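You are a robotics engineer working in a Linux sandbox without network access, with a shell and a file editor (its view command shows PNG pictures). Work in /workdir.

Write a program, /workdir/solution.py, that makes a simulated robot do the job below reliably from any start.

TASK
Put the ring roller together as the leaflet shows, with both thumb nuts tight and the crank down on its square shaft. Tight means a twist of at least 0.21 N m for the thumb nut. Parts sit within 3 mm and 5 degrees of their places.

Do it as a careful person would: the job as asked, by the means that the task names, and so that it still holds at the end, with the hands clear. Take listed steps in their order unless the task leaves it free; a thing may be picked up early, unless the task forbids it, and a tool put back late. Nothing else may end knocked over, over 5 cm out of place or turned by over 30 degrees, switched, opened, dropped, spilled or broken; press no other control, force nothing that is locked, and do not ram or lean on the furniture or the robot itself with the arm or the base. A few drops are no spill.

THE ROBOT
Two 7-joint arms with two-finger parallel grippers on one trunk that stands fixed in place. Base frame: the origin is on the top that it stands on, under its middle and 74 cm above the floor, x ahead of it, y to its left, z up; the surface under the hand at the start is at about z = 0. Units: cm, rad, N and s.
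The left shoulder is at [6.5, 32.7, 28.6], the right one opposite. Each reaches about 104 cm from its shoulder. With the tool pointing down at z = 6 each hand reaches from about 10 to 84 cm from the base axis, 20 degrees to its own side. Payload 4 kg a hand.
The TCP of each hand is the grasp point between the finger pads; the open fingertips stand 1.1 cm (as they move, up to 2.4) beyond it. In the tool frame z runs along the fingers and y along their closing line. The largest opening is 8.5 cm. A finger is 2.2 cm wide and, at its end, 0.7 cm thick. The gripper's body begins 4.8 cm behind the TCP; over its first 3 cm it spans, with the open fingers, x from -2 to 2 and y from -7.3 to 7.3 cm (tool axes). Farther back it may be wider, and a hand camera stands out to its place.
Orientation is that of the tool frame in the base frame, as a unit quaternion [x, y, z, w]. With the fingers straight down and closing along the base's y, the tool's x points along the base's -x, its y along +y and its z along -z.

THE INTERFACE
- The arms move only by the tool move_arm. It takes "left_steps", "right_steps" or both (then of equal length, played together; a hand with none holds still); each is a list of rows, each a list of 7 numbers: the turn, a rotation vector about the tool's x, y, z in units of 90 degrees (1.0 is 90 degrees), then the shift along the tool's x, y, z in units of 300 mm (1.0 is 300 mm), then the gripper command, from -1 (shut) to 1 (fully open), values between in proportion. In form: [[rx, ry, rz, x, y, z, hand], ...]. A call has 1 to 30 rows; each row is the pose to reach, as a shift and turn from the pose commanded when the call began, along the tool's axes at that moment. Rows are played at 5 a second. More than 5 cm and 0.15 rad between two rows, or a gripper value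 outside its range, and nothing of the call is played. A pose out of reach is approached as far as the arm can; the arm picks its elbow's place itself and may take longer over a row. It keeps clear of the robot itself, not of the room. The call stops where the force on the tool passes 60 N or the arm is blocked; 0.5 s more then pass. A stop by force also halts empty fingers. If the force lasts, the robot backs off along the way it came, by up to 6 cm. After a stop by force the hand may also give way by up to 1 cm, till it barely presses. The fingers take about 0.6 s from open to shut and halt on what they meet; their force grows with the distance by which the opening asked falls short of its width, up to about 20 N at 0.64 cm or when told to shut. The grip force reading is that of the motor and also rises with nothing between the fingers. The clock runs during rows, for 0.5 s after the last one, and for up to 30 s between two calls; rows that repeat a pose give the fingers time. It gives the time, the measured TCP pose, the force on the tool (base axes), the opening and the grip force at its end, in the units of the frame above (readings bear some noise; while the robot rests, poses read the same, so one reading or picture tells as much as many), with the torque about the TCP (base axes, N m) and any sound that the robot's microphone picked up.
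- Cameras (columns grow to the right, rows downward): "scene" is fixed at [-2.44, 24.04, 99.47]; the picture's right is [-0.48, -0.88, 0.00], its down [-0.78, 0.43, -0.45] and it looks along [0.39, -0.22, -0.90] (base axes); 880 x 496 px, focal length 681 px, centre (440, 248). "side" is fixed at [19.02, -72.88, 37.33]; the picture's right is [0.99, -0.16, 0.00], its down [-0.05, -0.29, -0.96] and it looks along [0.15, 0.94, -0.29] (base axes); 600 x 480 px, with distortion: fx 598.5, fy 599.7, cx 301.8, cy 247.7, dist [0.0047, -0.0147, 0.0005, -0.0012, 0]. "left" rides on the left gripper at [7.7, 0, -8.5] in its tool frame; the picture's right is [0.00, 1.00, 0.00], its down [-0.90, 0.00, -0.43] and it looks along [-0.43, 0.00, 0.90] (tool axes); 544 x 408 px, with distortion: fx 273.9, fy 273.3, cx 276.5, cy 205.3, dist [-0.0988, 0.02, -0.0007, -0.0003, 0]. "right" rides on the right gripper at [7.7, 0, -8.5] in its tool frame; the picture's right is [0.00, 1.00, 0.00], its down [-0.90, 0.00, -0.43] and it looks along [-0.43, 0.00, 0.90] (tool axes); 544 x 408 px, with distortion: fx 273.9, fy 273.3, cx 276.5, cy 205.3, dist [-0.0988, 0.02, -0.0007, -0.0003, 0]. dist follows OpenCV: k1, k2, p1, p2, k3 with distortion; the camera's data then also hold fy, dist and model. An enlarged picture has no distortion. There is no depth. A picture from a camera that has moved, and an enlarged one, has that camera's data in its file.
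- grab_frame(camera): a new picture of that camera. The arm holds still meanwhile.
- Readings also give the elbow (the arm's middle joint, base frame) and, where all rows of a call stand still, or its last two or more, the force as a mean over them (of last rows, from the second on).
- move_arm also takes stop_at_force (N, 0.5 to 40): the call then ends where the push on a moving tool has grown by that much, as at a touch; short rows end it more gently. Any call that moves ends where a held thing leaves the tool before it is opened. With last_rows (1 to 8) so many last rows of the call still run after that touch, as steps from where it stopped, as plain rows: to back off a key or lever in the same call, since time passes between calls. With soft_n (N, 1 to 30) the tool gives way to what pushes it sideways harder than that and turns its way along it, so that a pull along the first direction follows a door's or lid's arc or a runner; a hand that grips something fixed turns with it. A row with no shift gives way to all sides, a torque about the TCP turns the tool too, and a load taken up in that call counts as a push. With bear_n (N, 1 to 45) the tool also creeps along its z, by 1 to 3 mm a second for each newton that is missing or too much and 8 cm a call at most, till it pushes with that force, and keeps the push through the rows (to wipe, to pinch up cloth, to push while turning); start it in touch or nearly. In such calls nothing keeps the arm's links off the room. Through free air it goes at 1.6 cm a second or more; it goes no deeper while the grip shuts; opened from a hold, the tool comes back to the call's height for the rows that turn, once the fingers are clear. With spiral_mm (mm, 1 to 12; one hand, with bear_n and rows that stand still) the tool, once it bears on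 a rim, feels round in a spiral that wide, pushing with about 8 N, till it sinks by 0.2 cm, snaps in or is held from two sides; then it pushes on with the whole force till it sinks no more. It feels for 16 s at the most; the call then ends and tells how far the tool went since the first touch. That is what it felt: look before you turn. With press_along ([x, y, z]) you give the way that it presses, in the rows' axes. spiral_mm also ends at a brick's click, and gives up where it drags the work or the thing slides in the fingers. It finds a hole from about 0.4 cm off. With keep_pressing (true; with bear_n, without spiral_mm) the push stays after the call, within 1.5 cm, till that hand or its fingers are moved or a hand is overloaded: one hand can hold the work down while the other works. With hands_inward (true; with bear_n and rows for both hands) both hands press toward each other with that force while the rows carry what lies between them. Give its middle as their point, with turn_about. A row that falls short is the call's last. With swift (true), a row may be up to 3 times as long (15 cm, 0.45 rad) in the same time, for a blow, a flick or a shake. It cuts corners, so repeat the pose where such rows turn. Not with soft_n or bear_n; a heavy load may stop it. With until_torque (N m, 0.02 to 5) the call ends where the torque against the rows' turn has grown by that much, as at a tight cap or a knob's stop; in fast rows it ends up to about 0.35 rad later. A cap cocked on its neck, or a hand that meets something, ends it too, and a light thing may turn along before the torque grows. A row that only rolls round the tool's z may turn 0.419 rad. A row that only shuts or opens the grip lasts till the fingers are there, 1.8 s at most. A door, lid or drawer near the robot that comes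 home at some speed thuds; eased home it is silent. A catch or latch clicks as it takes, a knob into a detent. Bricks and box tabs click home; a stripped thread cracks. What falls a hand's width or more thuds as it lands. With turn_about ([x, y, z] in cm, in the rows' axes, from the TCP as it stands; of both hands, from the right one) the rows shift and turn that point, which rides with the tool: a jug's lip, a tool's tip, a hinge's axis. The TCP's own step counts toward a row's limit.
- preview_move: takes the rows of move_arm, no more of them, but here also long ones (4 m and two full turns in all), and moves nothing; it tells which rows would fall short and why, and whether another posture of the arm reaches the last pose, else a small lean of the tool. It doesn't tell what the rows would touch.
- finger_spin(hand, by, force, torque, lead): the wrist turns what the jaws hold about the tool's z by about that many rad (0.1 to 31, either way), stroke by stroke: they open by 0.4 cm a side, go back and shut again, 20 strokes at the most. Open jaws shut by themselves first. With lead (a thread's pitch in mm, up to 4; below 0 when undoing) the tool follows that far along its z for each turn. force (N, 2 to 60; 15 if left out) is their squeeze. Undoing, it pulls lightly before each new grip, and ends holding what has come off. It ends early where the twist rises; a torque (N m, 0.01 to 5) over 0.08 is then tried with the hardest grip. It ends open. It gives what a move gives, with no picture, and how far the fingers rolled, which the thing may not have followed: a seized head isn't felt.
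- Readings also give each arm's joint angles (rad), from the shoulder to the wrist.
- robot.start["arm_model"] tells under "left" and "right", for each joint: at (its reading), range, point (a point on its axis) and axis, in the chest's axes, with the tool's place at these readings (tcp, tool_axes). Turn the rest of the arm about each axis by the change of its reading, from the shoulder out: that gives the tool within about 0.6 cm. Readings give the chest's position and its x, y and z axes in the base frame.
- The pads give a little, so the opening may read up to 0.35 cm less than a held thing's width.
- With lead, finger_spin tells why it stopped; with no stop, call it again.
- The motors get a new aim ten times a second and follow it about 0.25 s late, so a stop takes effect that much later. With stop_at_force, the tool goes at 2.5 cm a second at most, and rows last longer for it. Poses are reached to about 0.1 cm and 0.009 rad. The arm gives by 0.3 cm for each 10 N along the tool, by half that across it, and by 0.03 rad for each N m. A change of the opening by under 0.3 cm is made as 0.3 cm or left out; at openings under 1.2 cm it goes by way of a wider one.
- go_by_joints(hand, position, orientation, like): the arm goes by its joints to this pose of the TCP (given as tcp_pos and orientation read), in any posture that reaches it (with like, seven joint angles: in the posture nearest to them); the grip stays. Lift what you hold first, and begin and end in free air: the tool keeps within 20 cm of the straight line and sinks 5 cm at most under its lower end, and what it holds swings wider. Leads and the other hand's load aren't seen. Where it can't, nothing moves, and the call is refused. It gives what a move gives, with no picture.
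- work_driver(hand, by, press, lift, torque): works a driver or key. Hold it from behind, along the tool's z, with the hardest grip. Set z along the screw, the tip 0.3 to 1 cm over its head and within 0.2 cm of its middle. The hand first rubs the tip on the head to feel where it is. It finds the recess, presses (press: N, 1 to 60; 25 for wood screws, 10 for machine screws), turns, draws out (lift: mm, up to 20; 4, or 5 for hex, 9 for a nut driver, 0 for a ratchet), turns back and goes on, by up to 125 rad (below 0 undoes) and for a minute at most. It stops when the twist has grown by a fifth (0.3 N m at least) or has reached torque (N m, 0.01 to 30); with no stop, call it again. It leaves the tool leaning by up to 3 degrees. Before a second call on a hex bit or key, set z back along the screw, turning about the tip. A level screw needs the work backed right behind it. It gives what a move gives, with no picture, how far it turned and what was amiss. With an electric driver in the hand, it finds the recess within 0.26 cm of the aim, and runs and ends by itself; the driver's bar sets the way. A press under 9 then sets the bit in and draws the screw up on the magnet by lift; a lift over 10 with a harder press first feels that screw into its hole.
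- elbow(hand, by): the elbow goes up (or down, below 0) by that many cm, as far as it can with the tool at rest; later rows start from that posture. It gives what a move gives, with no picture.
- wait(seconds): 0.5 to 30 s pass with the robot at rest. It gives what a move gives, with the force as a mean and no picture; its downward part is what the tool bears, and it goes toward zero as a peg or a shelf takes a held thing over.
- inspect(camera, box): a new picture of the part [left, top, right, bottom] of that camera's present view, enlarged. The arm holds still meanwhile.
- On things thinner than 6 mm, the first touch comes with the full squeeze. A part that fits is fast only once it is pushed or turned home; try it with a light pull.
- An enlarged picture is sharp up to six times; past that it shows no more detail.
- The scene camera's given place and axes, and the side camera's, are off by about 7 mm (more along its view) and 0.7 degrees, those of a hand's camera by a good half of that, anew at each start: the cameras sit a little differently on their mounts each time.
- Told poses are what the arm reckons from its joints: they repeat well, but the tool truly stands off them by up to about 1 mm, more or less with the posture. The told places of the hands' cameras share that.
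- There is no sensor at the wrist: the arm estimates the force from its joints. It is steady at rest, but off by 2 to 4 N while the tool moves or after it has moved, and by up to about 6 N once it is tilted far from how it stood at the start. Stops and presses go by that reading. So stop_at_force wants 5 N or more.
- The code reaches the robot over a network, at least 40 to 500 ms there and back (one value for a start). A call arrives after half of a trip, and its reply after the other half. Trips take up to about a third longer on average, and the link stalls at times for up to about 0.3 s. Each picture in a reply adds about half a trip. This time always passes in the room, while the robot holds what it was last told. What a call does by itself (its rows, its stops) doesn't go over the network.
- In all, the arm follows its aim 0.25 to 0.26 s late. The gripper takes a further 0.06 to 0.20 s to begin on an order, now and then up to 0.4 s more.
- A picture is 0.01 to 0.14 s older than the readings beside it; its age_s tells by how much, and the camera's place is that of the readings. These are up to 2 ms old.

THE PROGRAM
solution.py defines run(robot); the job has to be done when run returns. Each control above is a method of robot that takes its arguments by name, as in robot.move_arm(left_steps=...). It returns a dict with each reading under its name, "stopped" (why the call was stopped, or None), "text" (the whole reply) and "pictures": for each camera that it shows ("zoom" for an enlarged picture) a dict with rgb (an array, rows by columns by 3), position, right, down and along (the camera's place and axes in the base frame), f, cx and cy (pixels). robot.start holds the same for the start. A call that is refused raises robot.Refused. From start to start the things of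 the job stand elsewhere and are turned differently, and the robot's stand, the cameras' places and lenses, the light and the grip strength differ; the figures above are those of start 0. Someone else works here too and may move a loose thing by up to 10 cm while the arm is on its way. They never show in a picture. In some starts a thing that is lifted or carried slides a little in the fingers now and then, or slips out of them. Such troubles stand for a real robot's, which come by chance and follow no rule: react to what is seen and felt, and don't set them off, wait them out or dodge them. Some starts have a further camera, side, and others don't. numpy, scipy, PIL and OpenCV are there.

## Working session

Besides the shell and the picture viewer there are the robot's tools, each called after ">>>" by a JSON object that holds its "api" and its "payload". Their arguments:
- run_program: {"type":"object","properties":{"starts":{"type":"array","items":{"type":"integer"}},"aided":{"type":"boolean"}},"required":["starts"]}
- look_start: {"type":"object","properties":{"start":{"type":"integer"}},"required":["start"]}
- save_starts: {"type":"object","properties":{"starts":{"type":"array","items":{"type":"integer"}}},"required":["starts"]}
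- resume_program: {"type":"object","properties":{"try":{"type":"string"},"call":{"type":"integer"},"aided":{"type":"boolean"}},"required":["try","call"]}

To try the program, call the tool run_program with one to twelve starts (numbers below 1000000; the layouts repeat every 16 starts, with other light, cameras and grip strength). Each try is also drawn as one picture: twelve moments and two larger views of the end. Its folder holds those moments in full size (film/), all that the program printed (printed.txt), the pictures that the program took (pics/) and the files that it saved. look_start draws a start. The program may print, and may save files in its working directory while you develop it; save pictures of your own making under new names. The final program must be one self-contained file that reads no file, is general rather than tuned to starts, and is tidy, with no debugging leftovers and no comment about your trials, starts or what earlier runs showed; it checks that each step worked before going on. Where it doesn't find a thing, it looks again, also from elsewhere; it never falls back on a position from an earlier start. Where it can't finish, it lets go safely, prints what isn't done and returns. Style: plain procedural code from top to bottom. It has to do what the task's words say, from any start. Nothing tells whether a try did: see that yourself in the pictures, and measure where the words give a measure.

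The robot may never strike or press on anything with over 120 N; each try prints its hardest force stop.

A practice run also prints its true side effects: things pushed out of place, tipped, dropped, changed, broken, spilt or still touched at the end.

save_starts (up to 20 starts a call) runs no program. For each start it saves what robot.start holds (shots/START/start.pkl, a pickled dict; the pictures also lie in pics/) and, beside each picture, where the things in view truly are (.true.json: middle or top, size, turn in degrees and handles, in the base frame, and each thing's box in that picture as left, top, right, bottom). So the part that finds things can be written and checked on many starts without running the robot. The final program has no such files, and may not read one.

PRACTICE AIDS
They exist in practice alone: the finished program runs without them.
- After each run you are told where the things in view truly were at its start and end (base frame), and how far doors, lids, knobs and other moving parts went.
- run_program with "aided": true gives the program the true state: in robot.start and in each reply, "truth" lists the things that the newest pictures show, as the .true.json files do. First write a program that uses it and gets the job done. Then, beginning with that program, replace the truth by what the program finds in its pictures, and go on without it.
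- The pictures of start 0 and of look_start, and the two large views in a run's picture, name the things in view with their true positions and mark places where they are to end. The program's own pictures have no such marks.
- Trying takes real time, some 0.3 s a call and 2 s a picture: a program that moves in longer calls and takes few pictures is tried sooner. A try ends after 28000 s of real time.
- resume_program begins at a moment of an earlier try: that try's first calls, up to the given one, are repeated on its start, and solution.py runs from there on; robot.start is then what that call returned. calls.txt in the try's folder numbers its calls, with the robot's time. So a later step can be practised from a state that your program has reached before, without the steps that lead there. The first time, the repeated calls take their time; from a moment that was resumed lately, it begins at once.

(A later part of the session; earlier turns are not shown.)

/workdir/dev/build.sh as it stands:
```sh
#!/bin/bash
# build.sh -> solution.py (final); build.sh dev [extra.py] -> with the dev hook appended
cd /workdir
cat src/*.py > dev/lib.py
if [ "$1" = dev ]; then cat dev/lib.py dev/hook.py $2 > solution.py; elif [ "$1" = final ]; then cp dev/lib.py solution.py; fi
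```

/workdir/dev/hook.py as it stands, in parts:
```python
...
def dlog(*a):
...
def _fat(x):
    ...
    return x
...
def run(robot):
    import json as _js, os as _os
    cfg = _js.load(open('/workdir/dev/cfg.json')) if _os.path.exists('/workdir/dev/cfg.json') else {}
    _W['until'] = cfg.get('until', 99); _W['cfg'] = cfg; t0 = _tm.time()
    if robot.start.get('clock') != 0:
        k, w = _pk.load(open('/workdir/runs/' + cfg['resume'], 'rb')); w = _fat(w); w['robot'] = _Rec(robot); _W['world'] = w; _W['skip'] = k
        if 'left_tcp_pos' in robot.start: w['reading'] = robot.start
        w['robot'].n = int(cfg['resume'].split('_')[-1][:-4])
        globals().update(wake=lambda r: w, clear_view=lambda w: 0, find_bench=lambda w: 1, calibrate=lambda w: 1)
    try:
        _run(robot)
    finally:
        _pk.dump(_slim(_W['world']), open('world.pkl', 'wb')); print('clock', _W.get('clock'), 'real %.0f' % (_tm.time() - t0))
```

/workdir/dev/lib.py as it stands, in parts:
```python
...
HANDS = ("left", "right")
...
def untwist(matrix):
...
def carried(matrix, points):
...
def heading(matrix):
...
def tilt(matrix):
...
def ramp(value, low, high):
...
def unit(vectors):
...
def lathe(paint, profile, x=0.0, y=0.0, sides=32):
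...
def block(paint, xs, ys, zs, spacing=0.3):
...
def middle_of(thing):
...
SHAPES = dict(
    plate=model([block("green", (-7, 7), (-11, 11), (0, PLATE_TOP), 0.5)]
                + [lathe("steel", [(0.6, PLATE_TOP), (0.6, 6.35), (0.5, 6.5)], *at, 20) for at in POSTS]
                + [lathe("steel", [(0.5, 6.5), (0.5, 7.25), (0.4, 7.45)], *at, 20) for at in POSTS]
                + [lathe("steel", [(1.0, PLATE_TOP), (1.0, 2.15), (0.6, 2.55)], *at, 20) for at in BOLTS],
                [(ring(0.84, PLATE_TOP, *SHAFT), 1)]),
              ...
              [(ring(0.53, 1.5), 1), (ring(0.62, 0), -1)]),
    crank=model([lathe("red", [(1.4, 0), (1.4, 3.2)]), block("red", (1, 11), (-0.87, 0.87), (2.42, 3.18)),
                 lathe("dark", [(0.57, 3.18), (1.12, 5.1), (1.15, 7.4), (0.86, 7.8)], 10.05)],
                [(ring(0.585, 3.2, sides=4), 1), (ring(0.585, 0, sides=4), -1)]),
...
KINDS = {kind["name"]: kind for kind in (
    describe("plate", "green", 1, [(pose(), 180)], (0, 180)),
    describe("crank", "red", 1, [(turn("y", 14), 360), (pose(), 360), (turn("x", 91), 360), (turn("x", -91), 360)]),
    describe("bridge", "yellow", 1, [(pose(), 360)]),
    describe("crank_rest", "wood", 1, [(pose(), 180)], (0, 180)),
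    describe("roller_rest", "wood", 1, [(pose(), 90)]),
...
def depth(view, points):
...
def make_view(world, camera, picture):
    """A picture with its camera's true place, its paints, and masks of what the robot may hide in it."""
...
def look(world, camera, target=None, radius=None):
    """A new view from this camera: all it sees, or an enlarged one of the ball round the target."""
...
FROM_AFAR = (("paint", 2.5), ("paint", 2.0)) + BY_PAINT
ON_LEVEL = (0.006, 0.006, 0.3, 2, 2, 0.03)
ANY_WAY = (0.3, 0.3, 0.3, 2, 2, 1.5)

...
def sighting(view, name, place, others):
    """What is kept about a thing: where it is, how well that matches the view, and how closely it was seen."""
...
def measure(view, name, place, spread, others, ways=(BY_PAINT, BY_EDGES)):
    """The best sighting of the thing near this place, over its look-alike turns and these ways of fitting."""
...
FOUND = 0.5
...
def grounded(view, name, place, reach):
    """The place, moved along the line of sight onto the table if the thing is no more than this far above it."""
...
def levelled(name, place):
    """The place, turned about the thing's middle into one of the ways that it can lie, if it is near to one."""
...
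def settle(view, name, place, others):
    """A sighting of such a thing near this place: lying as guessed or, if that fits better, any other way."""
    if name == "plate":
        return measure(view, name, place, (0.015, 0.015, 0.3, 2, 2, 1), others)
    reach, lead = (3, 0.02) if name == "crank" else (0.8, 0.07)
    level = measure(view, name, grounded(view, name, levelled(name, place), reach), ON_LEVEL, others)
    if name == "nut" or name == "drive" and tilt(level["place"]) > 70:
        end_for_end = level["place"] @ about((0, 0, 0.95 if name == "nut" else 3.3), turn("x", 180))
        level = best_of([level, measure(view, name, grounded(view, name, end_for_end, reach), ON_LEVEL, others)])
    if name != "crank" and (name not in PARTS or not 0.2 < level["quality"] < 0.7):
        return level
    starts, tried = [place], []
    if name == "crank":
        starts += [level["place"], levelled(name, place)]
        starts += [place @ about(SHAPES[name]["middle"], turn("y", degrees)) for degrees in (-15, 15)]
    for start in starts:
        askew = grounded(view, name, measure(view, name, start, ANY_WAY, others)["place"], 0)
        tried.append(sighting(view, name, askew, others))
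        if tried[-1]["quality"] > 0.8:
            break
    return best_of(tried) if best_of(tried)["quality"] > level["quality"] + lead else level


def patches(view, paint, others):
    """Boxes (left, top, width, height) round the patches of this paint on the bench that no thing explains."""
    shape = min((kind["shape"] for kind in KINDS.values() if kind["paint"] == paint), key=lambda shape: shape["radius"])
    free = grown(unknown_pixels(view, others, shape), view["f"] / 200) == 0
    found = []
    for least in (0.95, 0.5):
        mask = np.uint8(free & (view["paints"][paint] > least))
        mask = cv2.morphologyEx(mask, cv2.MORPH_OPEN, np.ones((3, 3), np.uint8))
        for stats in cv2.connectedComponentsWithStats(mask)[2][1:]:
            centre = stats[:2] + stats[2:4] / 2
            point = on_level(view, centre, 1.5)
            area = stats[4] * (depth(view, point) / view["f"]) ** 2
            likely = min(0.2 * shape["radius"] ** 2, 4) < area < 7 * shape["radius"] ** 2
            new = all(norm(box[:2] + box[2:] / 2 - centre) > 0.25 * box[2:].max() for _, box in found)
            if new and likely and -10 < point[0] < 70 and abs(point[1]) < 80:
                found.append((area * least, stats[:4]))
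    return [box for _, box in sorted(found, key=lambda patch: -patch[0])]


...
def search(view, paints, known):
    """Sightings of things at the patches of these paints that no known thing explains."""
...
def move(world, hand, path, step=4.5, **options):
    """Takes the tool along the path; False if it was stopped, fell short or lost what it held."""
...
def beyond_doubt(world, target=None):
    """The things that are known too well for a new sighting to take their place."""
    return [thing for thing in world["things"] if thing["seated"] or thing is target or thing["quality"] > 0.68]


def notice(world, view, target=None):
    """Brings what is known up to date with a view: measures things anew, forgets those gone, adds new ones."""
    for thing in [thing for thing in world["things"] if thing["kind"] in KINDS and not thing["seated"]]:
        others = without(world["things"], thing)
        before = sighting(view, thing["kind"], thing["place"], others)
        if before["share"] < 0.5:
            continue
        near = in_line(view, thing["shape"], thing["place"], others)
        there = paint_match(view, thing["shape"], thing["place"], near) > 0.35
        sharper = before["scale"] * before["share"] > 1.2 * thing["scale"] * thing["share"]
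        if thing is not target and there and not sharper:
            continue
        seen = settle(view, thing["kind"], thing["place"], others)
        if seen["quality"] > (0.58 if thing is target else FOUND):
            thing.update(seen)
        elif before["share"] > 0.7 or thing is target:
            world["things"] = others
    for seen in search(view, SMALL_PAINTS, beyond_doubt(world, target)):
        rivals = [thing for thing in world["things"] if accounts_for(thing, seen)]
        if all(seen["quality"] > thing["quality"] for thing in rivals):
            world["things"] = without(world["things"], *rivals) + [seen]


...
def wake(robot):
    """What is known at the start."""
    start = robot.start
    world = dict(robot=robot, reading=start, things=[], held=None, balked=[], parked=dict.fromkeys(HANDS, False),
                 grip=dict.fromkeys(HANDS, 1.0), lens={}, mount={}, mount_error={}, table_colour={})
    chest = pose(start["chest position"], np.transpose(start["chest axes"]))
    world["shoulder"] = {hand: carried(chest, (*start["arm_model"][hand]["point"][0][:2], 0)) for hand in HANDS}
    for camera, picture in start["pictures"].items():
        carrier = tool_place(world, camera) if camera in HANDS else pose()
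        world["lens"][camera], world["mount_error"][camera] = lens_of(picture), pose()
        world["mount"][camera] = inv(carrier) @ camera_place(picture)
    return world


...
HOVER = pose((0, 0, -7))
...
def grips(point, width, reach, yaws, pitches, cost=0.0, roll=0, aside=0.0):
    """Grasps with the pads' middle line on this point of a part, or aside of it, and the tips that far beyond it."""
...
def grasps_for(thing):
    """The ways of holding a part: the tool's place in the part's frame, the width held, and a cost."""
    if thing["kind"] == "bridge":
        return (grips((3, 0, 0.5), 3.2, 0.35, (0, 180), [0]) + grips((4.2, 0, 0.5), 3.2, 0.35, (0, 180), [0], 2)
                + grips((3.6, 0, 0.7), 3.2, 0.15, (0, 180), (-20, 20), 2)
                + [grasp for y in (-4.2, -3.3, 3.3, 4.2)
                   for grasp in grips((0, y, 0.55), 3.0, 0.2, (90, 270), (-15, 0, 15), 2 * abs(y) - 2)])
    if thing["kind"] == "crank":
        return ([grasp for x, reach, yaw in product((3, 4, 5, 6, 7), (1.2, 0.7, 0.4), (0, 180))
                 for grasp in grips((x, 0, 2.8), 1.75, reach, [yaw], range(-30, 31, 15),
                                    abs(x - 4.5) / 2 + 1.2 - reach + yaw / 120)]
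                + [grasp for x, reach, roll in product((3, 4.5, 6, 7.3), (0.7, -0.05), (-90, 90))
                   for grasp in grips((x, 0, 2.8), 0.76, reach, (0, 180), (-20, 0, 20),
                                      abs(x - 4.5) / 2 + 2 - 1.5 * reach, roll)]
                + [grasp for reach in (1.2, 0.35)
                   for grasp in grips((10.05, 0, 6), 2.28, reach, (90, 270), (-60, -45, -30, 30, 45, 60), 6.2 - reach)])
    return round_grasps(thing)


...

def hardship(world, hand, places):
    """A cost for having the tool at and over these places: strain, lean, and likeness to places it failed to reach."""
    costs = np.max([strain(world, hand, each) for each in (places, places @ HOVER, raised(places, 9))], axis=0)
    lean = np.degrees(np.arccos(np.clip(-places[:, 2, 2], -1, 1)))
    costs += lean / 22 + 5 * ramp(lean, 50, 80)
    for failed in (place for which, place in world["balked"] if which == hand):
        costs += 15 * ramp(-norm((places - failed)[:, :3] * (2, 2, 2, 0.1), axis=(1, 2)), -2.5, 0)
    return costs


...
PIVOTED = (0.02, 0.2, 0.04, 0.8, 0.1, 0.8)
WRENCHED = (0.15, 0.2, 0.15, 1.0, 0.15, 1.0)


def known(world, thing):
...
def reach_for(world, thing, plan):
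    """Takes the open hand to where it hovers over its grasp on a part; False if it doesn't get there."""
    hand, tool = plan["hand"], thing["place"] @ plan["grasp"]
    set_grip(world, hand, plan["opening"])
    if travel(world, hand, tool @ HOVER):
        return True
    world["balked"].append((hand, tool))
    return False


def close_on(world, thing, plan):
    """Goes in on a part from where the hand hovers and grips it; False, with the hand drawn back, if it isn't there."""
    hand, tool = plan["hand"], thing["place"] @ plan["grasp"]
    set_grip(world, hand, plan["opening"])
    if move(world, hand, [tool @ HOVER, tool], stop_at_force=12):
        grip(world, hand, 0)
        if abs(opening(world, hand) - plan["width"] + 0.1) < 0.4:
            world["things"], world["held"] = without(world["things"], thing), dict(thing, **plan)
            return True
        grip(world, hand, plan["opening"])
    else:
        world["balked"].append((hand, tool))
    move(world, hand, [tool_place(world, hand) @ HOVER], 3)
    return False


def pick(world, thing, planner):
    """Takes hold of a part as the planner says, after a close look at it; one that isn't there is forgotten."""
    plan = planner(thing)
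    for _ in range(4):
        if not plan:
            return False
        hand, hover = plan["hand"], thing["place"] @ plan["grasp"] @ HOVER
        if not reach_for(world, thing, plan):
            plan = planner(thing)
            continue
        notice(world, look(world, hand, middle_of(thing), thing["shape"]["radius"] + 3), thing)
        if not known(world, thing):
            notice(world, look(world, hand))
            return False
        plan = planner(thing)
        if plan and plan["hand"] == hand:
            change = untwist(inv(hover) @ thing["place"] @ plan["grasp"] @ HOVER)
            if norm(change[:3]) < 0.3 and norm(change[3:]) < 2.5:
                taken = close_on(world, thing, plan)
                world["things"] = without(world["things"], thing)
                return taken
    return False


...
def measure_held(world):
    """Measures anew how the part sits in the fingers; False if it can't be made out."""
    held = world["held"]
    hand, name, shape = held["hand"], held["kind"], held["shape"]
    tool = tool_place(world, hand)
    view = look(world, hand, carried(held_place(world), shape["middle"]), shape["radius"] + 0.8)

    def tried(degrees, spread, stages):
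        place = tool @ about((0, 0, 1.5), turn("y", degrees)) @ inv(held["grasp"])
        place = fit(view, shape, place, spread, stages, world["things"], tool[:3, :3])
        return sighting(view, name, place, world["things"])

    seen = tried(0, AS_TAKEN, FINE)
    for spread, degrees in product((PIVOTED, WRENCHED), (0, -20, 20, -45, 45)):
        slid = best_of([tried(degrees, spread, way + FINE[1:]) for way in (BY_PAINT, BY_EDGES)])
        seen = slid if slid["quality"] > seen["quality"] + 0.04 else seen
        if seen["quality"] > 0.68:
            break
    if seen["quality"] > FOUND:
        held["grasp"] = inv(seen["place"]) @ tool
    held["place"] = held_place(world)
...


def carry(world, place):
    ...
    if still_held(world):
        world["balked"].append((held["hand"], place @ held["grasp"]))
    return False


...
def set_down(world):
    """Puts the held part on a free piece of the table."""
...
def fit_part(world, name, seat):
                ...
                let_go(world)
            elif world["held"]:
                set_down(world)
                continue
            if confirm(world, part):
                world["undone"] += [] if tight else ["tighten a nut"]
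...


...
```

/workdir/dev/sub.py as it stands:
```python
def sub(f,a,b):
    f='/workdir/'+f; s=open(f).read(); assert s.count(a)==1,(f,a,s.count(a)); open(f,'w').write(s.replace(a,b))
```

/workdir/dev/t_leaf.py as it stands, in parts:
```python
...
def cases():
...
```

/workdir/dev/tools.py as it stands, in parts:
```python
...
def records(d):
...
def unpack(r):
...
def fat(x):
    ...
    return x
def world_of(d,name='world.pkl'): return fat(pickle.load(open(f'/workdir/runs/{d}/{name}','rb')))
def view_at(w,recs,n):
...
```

```bash
cd /workdir && cp -r src /tmp/src_034 && python - <<'E'
import sys; sys.path.insert(0,'dev')
from sub import sub
sub('src/21_things.py','''block("red", (1, 11), (-0.87, 0.87), (2.42, 3.18)),
                 lathe("dark", [(0.57, 3.18), (1.12, 5.1), (1.15, 7.4), (0.86, 7.8)], 10.05)],''',
'''block("red", (1, 11.08), (-0.855, 0.855), (2.46, 3.17)),
                 lathe("dark", [(0.53, 3.17), (1.14, 5.0), (1.13, 7.4), (0.92, 7.78)], 10.08)],''')
sub('src/80_plan.py','grips((10.05, 0, 6)','grips((10.08, 0, 6)')
sub('src/80_plan.py','''def hardship(world, hand, places):
    """A cost for having the tool at and over these places: strain, lean, and likeness to places it failed to reach."""
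''','''def shun(world, hand, tool, cost):
    """Notes a tool place at which something failed, so that later plans keep away from its like."""
    world["shunned"][hand].append((tool, cost))


def hardship(world, hand, places):
    """A cost for having the tool at and over these places: strain, lean, and likeness to places that are shunned."""
''')
sub('src/80_plan.py','''    for failed in (place for which, place in world["balked"] if which == hand):
        costs += 15 * ramp(-norm((places - failed)[:, :3] * (2, 2, 2, 0.1), axis=(1, 2)), -2.5, 0)
''','''    for failed, cost in world["shunned"][hand]:
        costs += cost * ramp(-norm((places - failed)[:, :3] * (2, 2, 2, 0.1), axis=(1, 2)), -2.5, 0)
''')
sub('src/70_survey.py','''    world = dict(robot=robot, reading=start, things=[], held=None, balked=[], parked=dict.fromkeys(HANDS, False),
                 grip=dict.fromkeys(HANDS, 1.0), lens={}, mount={}, mount_error={}, table_colour={})
''','''    world = dict(robot=robot, reading=start, things=[], held=None, lens={}, mount={}, mount_error={}, table_colour={},
                 parked=dict.fromkeys(HANDS, False), grip=dict.fromkeys(HANDS, 1.0), shunned=dict(left=[], right=[]))
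''')
sub('src/70_survey.py','''    return [thing for thing in world["things"] if thing["seated"] or thing is target or thing["quality"] > 0.68]
''','''    return [thing for thing in world["things"] if thing["seated"] or thing["quality"] > 0.68 - 0.1 * (thing is target)]
''')
sub('src/70_survey.py','''        if seen["quality"] > (0.58 if thing is target else FOUND):
''','''        if seen["quality"] > FOUND:
''')
sub('src/70_survey.py','''        if all(seen["quality"] > thing["quality"] for thing in rivals):
''','''        if all(seen["quality"] > thing["quality"] + 0.04 * (thing is target) for thing in rivals):
''')
sub('src/50_find.py','''            if new and likely and -10 < point[0] < 70 and abs(point[1]) < 80:
''','''            grazing = depth(view, point) > 4 * view["place"][2, 3]
            if new and likely and not grazing and -10 < point[0] < 70 and abs(point[1]) < 80:
''')
sub('src/90_steps.py','''WRENCHED = (0.15, 0.2, 0.15, 1.0, 0.15, 1.0)
''','''WRENCHED = (0.15, 0.2, 0.15, 1.0, 0.15, 1.0)
OUT_OF_REACH, NO_LUCK = 15, 2.5
''')
sub('src/90_steps.py','''    world["balked"].append((hand, tool))
    return False


def close_on''','''    shun(world, hand, tool, OUT_OF_REACH)
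    return False


def close_on''')
sub('src/90_steps.py','''    if move(world, hand, [tool @ HOVER, tool], stop_at_force=12):
        grip(world, hand, 0)''','''    reached = move(world, hand, [tool @ HOVER, tool], stop_at_force=12)
    if reached:
        grip(world, hand, 0)''')
sub('src/90_steps.py','''    else:
        world["balked"].append((hand, tool))
    move(world''','''    shun(world, hand, tool, NO_LUCK if reached else OUT_OF_REACH)
    move(world''')
sub('src/90_steps.py','''        hand, hover = plan["hand"], thing["place"] @ plan["grasp"] @ HOVER
''','''        hand, tool = plan["hand"], thing["place"] @ plan["grasp"]
''')
sub('src/90_steps.py','''        if not known(world, thing):
            notice(world, look(world, hand))
''','''        if not known(world, thing):
            shun(world, hand, tool, NO_LUCK)
            notice(world, look(world, hand))
''')
sub('src/90_steps.py','''untwist(inv(hover) @ thing["place"] @ plan["grasp"] @ HOVER)''','''untwist(inv(tool @ HOVER) @ thing["place"] @ plan["grasp"] @ HOVER)''')
sub('src/90_steps.py','''        world["balked"].append((held["hand"], place @ held["grasp"]))
''','''        shun(world, held["hand"], place @ held["grasp"], OUT_OF_REACH)
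''')
sub('src/90_steps.py','''            elif world["held"]:
                set_down(world)
''','''            elif world["held"]:
                shun(world, part["hand"], part["goal"] @ part["grasp"], NO_LUCK)
                set_down(world)
''')
E
grep -n balked -r src dev/*.py | grep -v lib.py | cut -c1-160; awk 'length>120' src/*.py; sed -n 1,70p src/90_steps.py
```

```text
dev/t_plan.py:10:    w=world_of(d);w['balked']=[];print(d)
# ---------------------------------------------------------------- handling parts

AS_TAKEN = (0.01, 0.015, 0.015, 0.15, 0.08, 0.12)
PIVOTED = (0.02, 0.2, 0.04, 0.8, 0.1, 0.8)
WRENCHED = (0.15, 0.2, 0.15, 1.0, 0.15, 1.0)
OUT_OF_REACH, NO_LUCK = 15, 2.5


def known(world, thing):
    return any(thing is other for other in world["things"])


def reach_for(world, thing, plan):
    """Takes the open hand to where it hovers over its grasp on a part; False if it doesn't get there."""
    hand, tool = plan["hand"], thing["place"] @ plan["grasp"]
    set_grip(world, hand, plan["opening"])
    if travel(world, hand, tool @ HOVER):
        return True
    shun(world, hand, tool, OUT_OF_REACH)
    return False


def close_on(world, thing, plan):
    """Goes in on a part from where the hand hovers and grips it; False, with the hand drawn back, if it isn't there."""
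    hand, tool = plan["hand"], thing["place"] @ plan["grasp"]
    set_grip(world, hand, plan["opening"])
    reached = move(world, hand, [tool @ HOVER, tool], stop_at_force=12)
    if reached:
        grip(world, hand, 0)
        if abs(opening(world, hand) - plan["width"] + 0.1) < 0.4:
            world["things"], world["held"] = without(world["things"], thing), dict(thing, **plan)
            return True
        grip(world, hand, plan["opening"])
    shun(world, hand, tool, NO_LUCK if reached else OUT_OF_REACH)
    move(world, hand, [tool_place(world, hand) @ HOVER], 3)
    return False


def pick(world, thing, planner):
    """Takes hold of a part as the planner says, after a close look at it; one that isn't there is forgotten."""
    plan = planner(thing)
    for _ in range(4):
        if not plan:
            return False
        hand, tool = plan["hand"], thing["place"] @ plan["grasp"]
        if not reach_for(world, thing, plan):
            plan = planner(thing)
            continue
        notice(world, look(world, hand, middle_of(thing), thing["shape"]["radius"] + 3), thing)
        if not known(world, thing):
            shun(world, hand, tool, NO_LUCK)
            notice(world, look(world, hand))
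            return False
        plan = planner(thing)
        if plan and plan["hand"] == hand:
            change = untwist(inv(tool @ HOVER) @ thing["place"] @ plan["grasp"] @ HOVER)
            if norm(change[:3]) < 0.3 and norm(change[3:]) < 2.5:
                taken = close_on(world, thing, plan)
                world["things"] = without(world["things"], thing)
                return taken
    return False


def still_held(world):
    """Whether the fingers, given time to shut, still have the part between them."""
    held = world["held"]
    grip(world, held["hand"], 0)
    if opening(world, held["hand"]) < 0.5 * held["width"]:
        let_go(world)
    return world["held"] is not None
```

```bash
cd /workdir && python - <<'E'
import sys; sys.path.insert(0,'dev')
from sub import sub
sub('src/90_steps.py','''            shun(world, hand, tool, NO_LUCK)
            notice(world, look(world, hand))
            return False
''','''            notice(world, look(world, hand))
            break
''')
sub('src/90_steps.py','''                return taken
    return False
''','''                return taken
    shun(world, hand, tool, NO_LUCK)
    return False
''')
sub('dev/hook.py',"w = _fat(w); w['robot']","w = _fat(w); w.setdefault('shunned', dict(left=[], right=[])); w['robot']")
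sub('dev/tools.py',"def world_of(d,name='world.pkl'): return fat(pickle.load(open(f'/workdir/runs/{d}/{name}','rb')))",
"def world_of(d,name='world.pkl'): return dict(dict(shunned=dict(left=[],right=[])),**fat(pickle.load(open(f'/workdir/runs/{d}/{name}','rb'))))")
E
cat >> dev/hook.py <<'E'
_sh = shun
def shun(world, hand, tool, cost):
    dlog('  <shun>', hand, tool[:3, 3], cost, _sys._getframe(1).f_code.co_name); _sh(world, hand, tool, cost)
E
dev/build.sh dev; dev/build.sh lib >/dev/null; dev/build.sh dev; ls dev; timeout 500 python dev/t_logic.py 0 5 7 12 2>&1 | cut -c1-150; cat dev/odd
```

```text
__pycache__
build.sh
cfg.json
cls.py
colstat.py
dims.py
dims1.py
dims2.py
dims3.py
dims4.py
hook.py
leaf.py
leaf2.py
leafcases.pkl
leafcases2.pkl
lg
lib.py
m0.py
mk_worlds.py
odd
pics.py
rect.py
replay.py
src_before_tidy
sub.py
t_align.py
t_c2.py
t_c3.py
t_case.py
t_case2.py
t_case3.py
t_crank.py
t_dbg.py
t_drop.py
t_dry.py
t_flip.py
t_hand.py
t_leaf.py
t_leaf2.py
t_leaf3.py
t_leaf4.py
t_leaf5.py
t_leaf6.py
t_logic.py
t_noise.py
t_nut.py
t_nut2.py
t_plan.py
t_q.py
t_r.py
t_s1.py
t_scene.py
t_search.py
t_some.py
t_thick.py
t_tr.py
t_v.py
t_w.py
t_w2.py
t_w3.py
tools.py
worlds.pkl
x_joints.py
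x_survey.py
x_zooms.py
Traceback (most recent call last):
  File "/workdir/dev/t_logic.py", line 32, in <module>
    if not lib.fit_part(w,name,seat): out.append('FAILED '+name);break
           ~~~~~~~~~~~~^^^^^^^^^^^^^
  File "/workdir/dev/lib.py", line 1696, in fit_part
    if in_the_way or not planner(thing):
                         ~~~~~~~^^^^^^^
  File "/workdir/dev/lib.py", line 1681, in planner
    return None if lying_crank else best_plan(world, thing, grasps, seat_goals(world, name, seat))
                                    ~~~~~~~~~^^^^^^^^^^^^^^^^^^^^^^^^^^^^^^^^^^^^^^^^^^^^^^^^^^^^^
  File "/workdir/dev/lib.py", line 1310, in best_plan
    taking = hardship(world, hand, starts) + effort(world, hand, starts) + [grasp["cost"] for grasp in grasps]
             ~~~~~~~~^^^^^^^^^^^^^^^^^^^^^
  File "/workdir/dev/lib.py", line 1296, in hardship
    for failed, cost in world["shunned"][hand]:
                        ~~~~~^^^^^^^^^^^
KeyError: 'shunned'
#!/bin/bash
# odd RUN..: the unusual lines of the logs
for r in "$@"; do echo "=========== $r"; dev/lg $r '#1 ' '' 400 | grep -E 'DROP|False|STOP|stopped|out of reach|go_by|REFUSED|set_aside|spiral|None$|STEP|finger_spin|thud|sound|crack|click' | grep -v '<set_down>' | sed -e 's/=== STEP \([0-9]\) \([a-z]*\).*/S\1 \2/' -e 's/ w [0-9.]* F / F /' | cut -c1-${W:-190}; done
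```

>>> {"api": "resume_program", "payload": {"try": "034_start503", "call": 253}}

```text
start 503: the program ran to its end; ended at 579 s after 40 calls; force stops 0; side effects: none; picture: runs/037_start503/film.png
truly, at the start (base frame, cm): bronze bush middle [14.3, -19.3, 1.8], turned 149.0 degrees; grooved roller middle [18.9, -0.5, 1.5], turned -84.0 degrees; bronze bush middle [29.9, 36.0, 1.8], turned -167.0 degrees; grooved roller middle [40.6, 28.7, 1.5], turned 138.0 degrees; knurled drive roller middle [27.5, -41.7, 2.5], turned -82.0 degrees; bridge plate middle [27.6, -23.0, 0.5], turned 137.0 degrees; crank middle [25.9, -30.6, 2.9], turned -165.0 degrees; thumb nut middle [17.1, 8.4, 0.8], turned 20.0 degrees; thumb nut middle [23.2, 11.1, 0.8], turned -58.0 degrees; leaflet middle [58.5, -1.7, 13.3], turned -78.0 degrees; crank rest middle [40.5, -27.5, 1.8], turned -90.0 degrees; grease tin middle [67.0, -46.0, 4.3], turned -102.0 degrees; roller rest middle [17.0, -41.5, 1.1], turned -82.0 degrees
truly, at the end (base frame, cm): grooved roller middle [28.2, 0.5, 3.8], turned -71.0 degrees; grooved roller middle [28.2, -8.4, 3.8], turned 46.0 degrees; knurled drive roller middle [34.6, -4.0, 5.0], turned 91.0 degrees; bridge plate middle [31.5, -4.0, 6.0], turned -90.0 degrees; crank middle [34.7, -9.1, 10.3], turned -89.0 degrees; thumb nut middle [28.2, -8.5, 7.2], turned 98.0 degrees; thumb nut middle [28.2, 0.5, 7.2], turned 23.0 degrees; roller rest middle [17.0, -41.5, 1.1], turned -82.0 degrees
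step 8 crank call 256 clock 497.6
The ring roller is put together.
clock 578.6 real 193
```

```bash
cd /workdir && grep -n 'worlds.pkl' dev/t_*.py | cut -c1-200; python - <<'E'
import pickle
W=pickle.load(open('dev/worlds.pkl','rb')); print(type(W))
for w in (W.values() if isinstance(W,dict) else W):
    w.pop('balked',None); w['shunned']=dict(left=[],right=[])
pickle.dump(W,open('dev/worlds.pkl','wb'))
E
timeout 500 python dev/t_logic.py 0 5 7 12 2>&1 | cut -c1-150; W=150 dev/odd 037_start503; grep -E 'notice|shun' runs/037_start503/log.txt | cut -c1-120;  echo '{"quick":1,"drop":0.3}' > dev/cfg.json; dev/build.sh dev
```

```text
dev/t_logic.py:2:W=pickle.load(open('/workdir/dev/worlds.pkl','rb'))
<class 'dict'>
0 cpu 9 rows 695 bush/l c3.7 t15/15 o2.0 | bush/l c3.1 t0/0 o2.0 | roller/r c0.2 t0/0 o2.0 | roller/r c0.3 t0/0 o2.0 | drive[18 -2]/r c35.1 t0/0 o2.0 
5 cpu 8 rows 572 bush/r c2.2 t0/0 o2.0 | bush/r c2.1 t0/0 o2.0 | roller[11 45]/r c6.8 t30/30 o0.9 | roller/r c1.8 t0/0 o2.0 | drive/r c0.8 t0/0 o2.0 y
7 cpu 6 rows 732 bush/l c2.2 t0/0 o2.0 | bush/l c3.9 t15/15 o2.0 | roller/l c0.9 t0/0 o2.0 | roller/l c1.3 t0/0 o2.0 | drive[ 28 -42]/r c9.2 t45/45 o2
12 cpu 9 rows 672 bush/r c0.9 t0/0 o2.0 | bush/r c1.5 t0/0 o2.0 | roller/r c0.2 t0/0 o2.0 | roller/r c1.3 t0/0 o2.0 | drive/r c2.1 t15/15 o2.0 yaw0 | 
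=========== 037_start503
[ 508.7]   <settle> notice crank[ 27.4  -28.87   1.38] t91 h-129 q0.17 s1.00
[ 508.7]   <shun> right [ 25.97 -33.29   2.78] 2.5 pick
[ 525.6]   <settle> notice crank[ 30.13 -33.2    1.36] t91 h-128 q0.52 s1.00
[ 544.7]   <settle> notice crank[30.01 17.94  2.9 ] t14 h30 q0.78 s1.00
[ 554.9]   <settle> notice crank[30.02 18.06  2.91] t14 h30 q0.79 s1.00
```

```bash
cd /workdir && cat > /tmp/t503c.py <<'E'
import sys; sys.path.insert(0,'/workdir/dev')
from tools import *
for d,idx in (('036_start503',(8,13,18)),):
    recs=records(d); w=world_of(d)
    others=[t for t in w['things'] if t['seated'] or t['kind'] in('crank_rest',)]
    for i in idx:
        r=unpack(recs[i][2]); w['reading']=next(x for _,_,x in recs[i::-1] if 'left_tcp_pos' in x); w['held']=None
        v=make_view(w,recs[i][1]['camera'],r['pictures']['zoom'])
        t=search(v,['red'],others)[0]
        f=measure(v,'crank',t['place'],ANY_WAY,others)
        g=sighting(v,'crank',grounded(v,'crank',f['place'],0),others)
        l=[measure(v,'crank',t['place'],(.006,.006,.3,2,2,z),others) for z in (.03,.1,.3)]
        for x in [t,f,g]+l: print(i,middle_of(x),'t%.1f h%.1f q%.2f gap %.2f'%(tilt(x['place']),heading(x['place']),x['quality'],carried(x['place'],x['shape']['corners'])[:,2].min()))
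E
python /tmp/t503c.py
```

```text
8 [ 27.81 -28.55   1.36] t90.9 h-128.9 q0.56 gap 0.01
8 [ 27.44 -28.11   1.05] t89.3 h-132.6 q0.77 gap -0.34
8 [ 27.68 -28.55   1.38] t89.3 h-132.6 q0.39 gap 0.00
8 [ 27.77 -28.51   1.34] t90.7 h-129.4 q0.59 gap 0.01
8 [ 27.61 -28.28   1.2 ] t90.7 h-130.8 q0.68 gap -0.11
8 [ 27.59 -28.26   1.17] t90.7 h-131.0 q0.69 gap -0.12
13 [ 30.11 -33.21   1.36] t91.1 h-127.9 q0.52 gap -0.02
13 [ 29.7  -32.75   1.11] t91.1 h-131.3 q0.68 gap -0.25
13 [ 30.17 -33.39   1.36] t91.1 h-131.3 q0.31 gap 0.00
13 [ 30.08 -33.16   1.33] t91.1 h-128.1 q0.54 gap -0.03
13 [ 29.93 -32.97   1.24] t91.1 h-129.2 q0.62 gap -0.10
13 [ 29.9  -32.94   1.22] t91.1 h-129.4 q0.63 gap -0.11
18 [ 30.1  -33.19   1.36] t91.0 h-127.9 q0.53 gap -0.01
18 [ 29.82 -32.86   1.17] t90.7 h-130.1 q0.68 gap -0.13
18 [ 30.07 -33.18   1.3 ] t90.7 h-130.1 q0.45 gap 0.00
18 [ 30.06 -33.14   1.33] t91.1 h-128.2 q0.55 gap -0.03
18 [ 29.92 -32.96   1.24] t91.1 h-129.2 q0.63 gap -0.09
18 [ 29.89 -32.93   1.21] t91.1 h-129.5 q0.65 gap -0.10
```

```bash
cd /workdir && grep -n 'ON_LEVEL' src/*.py | cut -c1-140; grep -n 'def ramp' -A3 src/10_frames.py; cp dev/lib.py /tmp/lib_old.py; python - <<'E'
import sys; sys.path.insert(0,'dev')
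from sub import sub
sub('src/40_fit.py','''ON_LEVEL = (0.006, 0.006, 0.3, 2, 2, 0.03)
''','')
sub('src/50_find.py','''    level = measure(view, name, grounded(view, name, levelled(name, place), reach), ON_LEVEL, others)
''','''    flatness = ramp(unit(place[:3, 3] - view["place"][:3, 3])[2], -0.7, -0.4)
    on_table = (0.006, 0.006, 0.3, 2, 2, 0.03 + 0.1 * flatness)
    level = measure(view, name, grounded(view, name, levelled(name, place), reach), on_table, others)
''')
sub('src/50_find.py','end_for_end, reach), ON_LEVEL, others)','end_for_end, reach), on_table, others)')
E
dev/build.sh lib; cat > /tmp/flat.py <<'E'
import sys; sys.path[:0]=['/workdir/dev','/tmp']
from tools import *
import lib_old as old, os, re
for d in sorted(d for d in os.listdir('runs') if re.match('0(2[2-9]|3[0-57])_',d) and os.path.exists(f'runs/{d}/rec.pkl')):
    log=open(f'runs/{d}/log.txt').read().split('\n'); cases=[]; last=None; tool=None
    nums=[int(m[1]) for l in log for m in [re.search(r'#(\d+) ',l)] if m]
    if not nums: continue
    plan=None
    for l in log:
        m=re.search(r'<best_plan> cpu \S+ (\w+) \w+ c.* tilt (\d+)/',l)
        if m: plan=(m[1],int(m[2]))
        m=re.search(r'#(\d+) inspect',l)
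        if m: last=int(m[1])
        m=re.search(r'<settle> notice (\w+)\[(.*?)\] t(\S+) h(\S+) q(\S+)',l)
        if m and plan and plan[0]==m[1] and plan[1]>=25 and float(m[5])>.4: cases.append((last,m[1],np.array(m[2].split(),float),float(m[5]))); plan=None
    if not cases: continue
    recs=records(d); w=world_of(d)
    for n,kind,mid,q in cases:
        i=n-nums[0]+1
        r=unpack(recs[i][2]); w['reading']=next(x for _,_,x in recs[i::-1] if 'left_tcp_pos' in x); w['held']=None
        s=unit(mid-r['pictures']['zoom']['position'])[2]
        if s<-.68: continue
        v=make_view(w,recs[i][1]['camera'],r['pictures']['zoom']); oth=[t for t in w['things'] if t['kind'] in('plate','leaflet')]
        f=[t for t in search(v,[KINDS[kind]['paint']],oth) if t['kind']==kind and norm(middle_of(t)-mid)<2]
        if not f: print(d,n,kind,'not found',q); continue
        b=f[0]; a=old.settle(v,kind,b['place'],oth)
        print(d,n,kind,'s%.2f t%.0f logged %.2f old %.2f new %.2f'%(s,tilt(b['place']),q,a['quality'],b['quality']),middle_of(b)-middle_of(a),flush=True)
E
timeout 550 python /tmp/flat.py
```

```text
src/40_fit.py:7:ON_LEVEL = (0.006, 0.006, 0.3, 2, 2, 0.03)
src/50_find.py:63:    level = measure(view, name, grounded(view, name, levelled(name, place), reach), ON_LEVEL, others)
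src/50_find.py:66:        level = best_of([level, measure(view, name, grounded(view, name, end_for_end, reach), ON_LEVEL, others)])
43:def ramp(value, low, high):
44-    return np.clip((value - low) / (high - low), 0, 1)
45-
46-
022_start102 265 crank s-0.31 t91 logged 0.61 old 0.65 new 0.78 [-0.32 -0.06 -0.12]
022_start103 399 drive not found 0.63
022_start107 266 nut s-0.37 t180 logged 0.85 old 0.84 new 0.87 [ 0.13 -0.    0.06]
022_start107 292 nut s-0.39 t180 logged 0.84 old 0.84 new 0.86 [0.11 0.   0.05]
022_start107 319 nut s-0.39 t180 logged 0.84 old 0.84 new 0.87 [ 0.12 -0.    0.06]
022_start107 330 nut s-0.36 t90 logged 0.83 old 0.83 new 0.84 [ 0.09 -0.05  0.04]
022_start109 113 drive s-0.37 t90 logged 0.71 old 0.71 new 0.71 [0.01 0.02 0.01]
022_start109 276 crank s-0.31 t91 logged 0.73 old 0.86 new 0.86 [-0. -0. -0.]
022_start110 272 crank s-0.54 t14 logged 0.73 old 0.72 new 0.74 [-0.06  0.04 -0.05]
022_start111 97 drive s-0.38 t90 logged 0.78 old 0.80 new 0.79 [ 0.01 -0.03  0.01]
022_start96 247 crank s-0.60 t1 logged 0.70 old 0.80 new 0.80 [-0.  0. -0.]
030_start107 248 nut s-0.33 t90 logged 0.75 old 0.76 new 0.79 [-0.19  0.11  0.08]
030_start107 272 nut s-0.35 t90 logged 0.81 old 0.81 new 0.85 [ 0.19 -0.1   0.08]
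031_start304 272 crank s-0.61 t1 logged 0.75 old 0.86 new 0.86 [-0.  0.  0.]
031_start307 289 crank s-0.33 t91 logged 0.72 old 0.80 new 0.80 [-0.02 -0.   -0.01]
031_start309 168 drive s-0.36 t90 logged 0.82 old 0.65 new 0.53 [-2.38  0.28  0.1 ]
031_start309 353 crank s-0.63 t2 logged 0.70 old 0.78 new 0.79 [-0. -0. -0.]
031_start310 272 crank s-0.31 t91 logged 0.67 old 0.72 new 0.78 [-0.21 -0.04 -0.07]
031_start311 71 bush s-0.36 t0 logged 0.91 old 0.91 new 0.91 [-0.  0. -0.]
031_start311 136 drive s-0.36 t90 logged 0.76 old 0.78 new 0.79 [-0.05 -0.01 -0.02]
031_start317 260 crank s-0.31 t91 logged 0.67 old 0.83 new 0.83 [-0. -0. -0.]
031_start318 279 crank s-0.53 t14 logged 0.74 old 0.73 new 0.76 [-0.09  0.07 -0.08]
031_start319 105 drive s-0.36 t90 logged 0.77 old 0.78 new 0.78 [ 0.01 -0.05  0.02]
033_start400 58 bush s-0.45 t99 logged 0.87 old 0.88 new 0.87 [-0. -0. -0.]
033_start400 155 drive s-0.36 t90 logged 0.74 old 0.73 new 0.69 [-0.01 -0.09 -0.02]
033_start400 300 crank s-0.61 t0 logged 0.73 old 0.81 new 0.81 [-0.  0. -0.]
033_start401 268 crank not found 0.82
033_start401 271 crank s-0.67 t62 logged 0.91 old 0.85 new 0.85 [ 0.01 -0.01  0.01]
033_start401 287 crank s-0.32 t90 logged 0.67 old 0.79 new 0.80 [-0.    0.01 -0.  ]
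033_start405 366 crank s-0.63 t3 logged 0.71 old 0.79 new 0.79 [-0.   -0.   -0.01]
033_start406 260 crank s-0.30 t90 logged 0.79 old 0.84 new 0.85 [0.   0.01 0.  ]
033_start407 61 bush s-0.45 t99 logged 0.88 old 0.88 new 0.90 [-0.04  0.11  0.06]
033_start407 112 drive s-0.36 t90 logged 0.77 old 0.79 new 0.80 [-0.03 -0.   -0.01]
033_start408 307 crank s-0.54 t14 logged 0.79 old 0.85 new 0.85 [-0.01  0.01 -0.01]
033_start413 259 crank s-0.30 t90 logged 0.80 old 0.86 new 0.86 [-0. -0.  0.]
033_start414 279 crank s-0.54 t14 logged 0.71 old 0.74 new 0.75 [-0.03  0.02 -0.02]
033_start415 105 drive s-0.38 t90 logged 0.76 old 0.78 new 0.75 [ 0.    0.07 -0.02]
035_start503 95 drive s-0.37 t90 logged 0.73 old 0.76 new 0.80 [-0.13 -0.02 -0.06]
035_start503 114 crank s-0.56 t15 logged 0.70 old 0.72 new 0.72 [ 0. -0. -0.]
035_start503 124 crank s-0.55 t14 logged 0.72 old 0.78 new 0.81 [-0.07  0.05 -0.07]
035_start503 128 drive not found 0.75
035_start503 244 nut s-0.37 t180 logged 0.85 old 0.85 new 0.88 [-0.09 -0.09 -0.05]
035_start503 255 nut s-0.37 t90 logged 0.82 old 0.82 new 0.86 [-0.1   0.   -0.05]
037_start503 266 crank s-0.31 t91 logged 0.52 old 0.52 new 0.63 [-0.18  0.23 -0.13]
```

```bash
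cd /workdir && cat > /tmp/flat2.py <<'E'
import sys; sys.path[:0]=['/workdir/dev','/tmp']
from tools import *
import os, re, importlib.util
open('/tmp/lib034.py','w').write(''.join(open(f).read() for f in sorted(glob.glob('/tmp/src_034/*.py'))))
import lib034 as old
for d,n,kind in (('022_start103',399,'drive'),('031_start309',168,'drive'),('033_start401',268,'crank'),('035_start503',128,'drive')):
    log=open(f'runs/{d}/log.txt').read().split('\n'); k=next(i for i,l in enumerate(log) if '#%d '%n in l); print(d,[l[9:90] for l in log[k+1:k+3]])
    recs=records(d); w=world_of(d); r=unpack(recs[n][2]); w['reading']=next(x for _,_,x in recs[n::-1] if 'left_tcp_pos' in x); w['held']=None
    v=make_view(w,recs[n][1]['camera'],r['pictures']['zoom']); oth=[t for t in w['things'] if t['kind'] in('plate','leaflet')]
    ooth=[dict(t,shape=old.SHAPES[t['kind']]) for t in oth]
    for L,o in((old,ooth),(lib,oth)): print('   ',[(t['kind'],middle_of(t),round(tilt(t['place'])),round(float(t['quality']),2)) for t in L.search(v,[KINDS[kind]['paint']],o)])
E
python /tmp/flat2.py; awk 'length>120' src/*.py; dev/build.sh dev; cat dev/cfg.json
```

```text
022_start103 ['  <settle> notice drive[ 27.48 -41.82   2.51] t90 h98 q0.63 s1.00', '  <settle> explain roller[ -5.52 -21.6    1.65] t4 h-2 q0.43 s0.62']
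    []
    []
031_start309 ['  <settle> notice drive[13.92 12.73  2.52] t90 h-97 q0.82 s1.00', '  <settle> explain roller[27.46 14.99  1.51] t0 h0 q0.44 s0.45']
    [('drive', array([13.97, 12.63,  2.52]), 90, 0.51)]
    [('drive', array([13.85, 12.7 ,  2.6 ]), 90, 0.53)]
033_start401 ['  <settle> notice crank_rest[ 36.03 -26.55   1.81] t1 h-96 q0.63 s0.69', '  <settle> notice crank[ 37.91 -17.33   2.44] t60 h-176 q0.82 s1.00']
    []
    []
035_start503 ['  <settle> notice drive[ 30.04 -32.83   2.46] t90 h99 q0.75 s1.00', '  <settle> explain crank[ -9.64 -49.02   1.33] t88 h-170 q0.82 s0.31']
    [('drive', array([ 27.75, -33.21,   2.45]), 90, 0.64)]
    [('drive', array([ 27.64, -33.23,   2.37]), 90, 0.67)]
{"quick":1,"drop":0.3}
```

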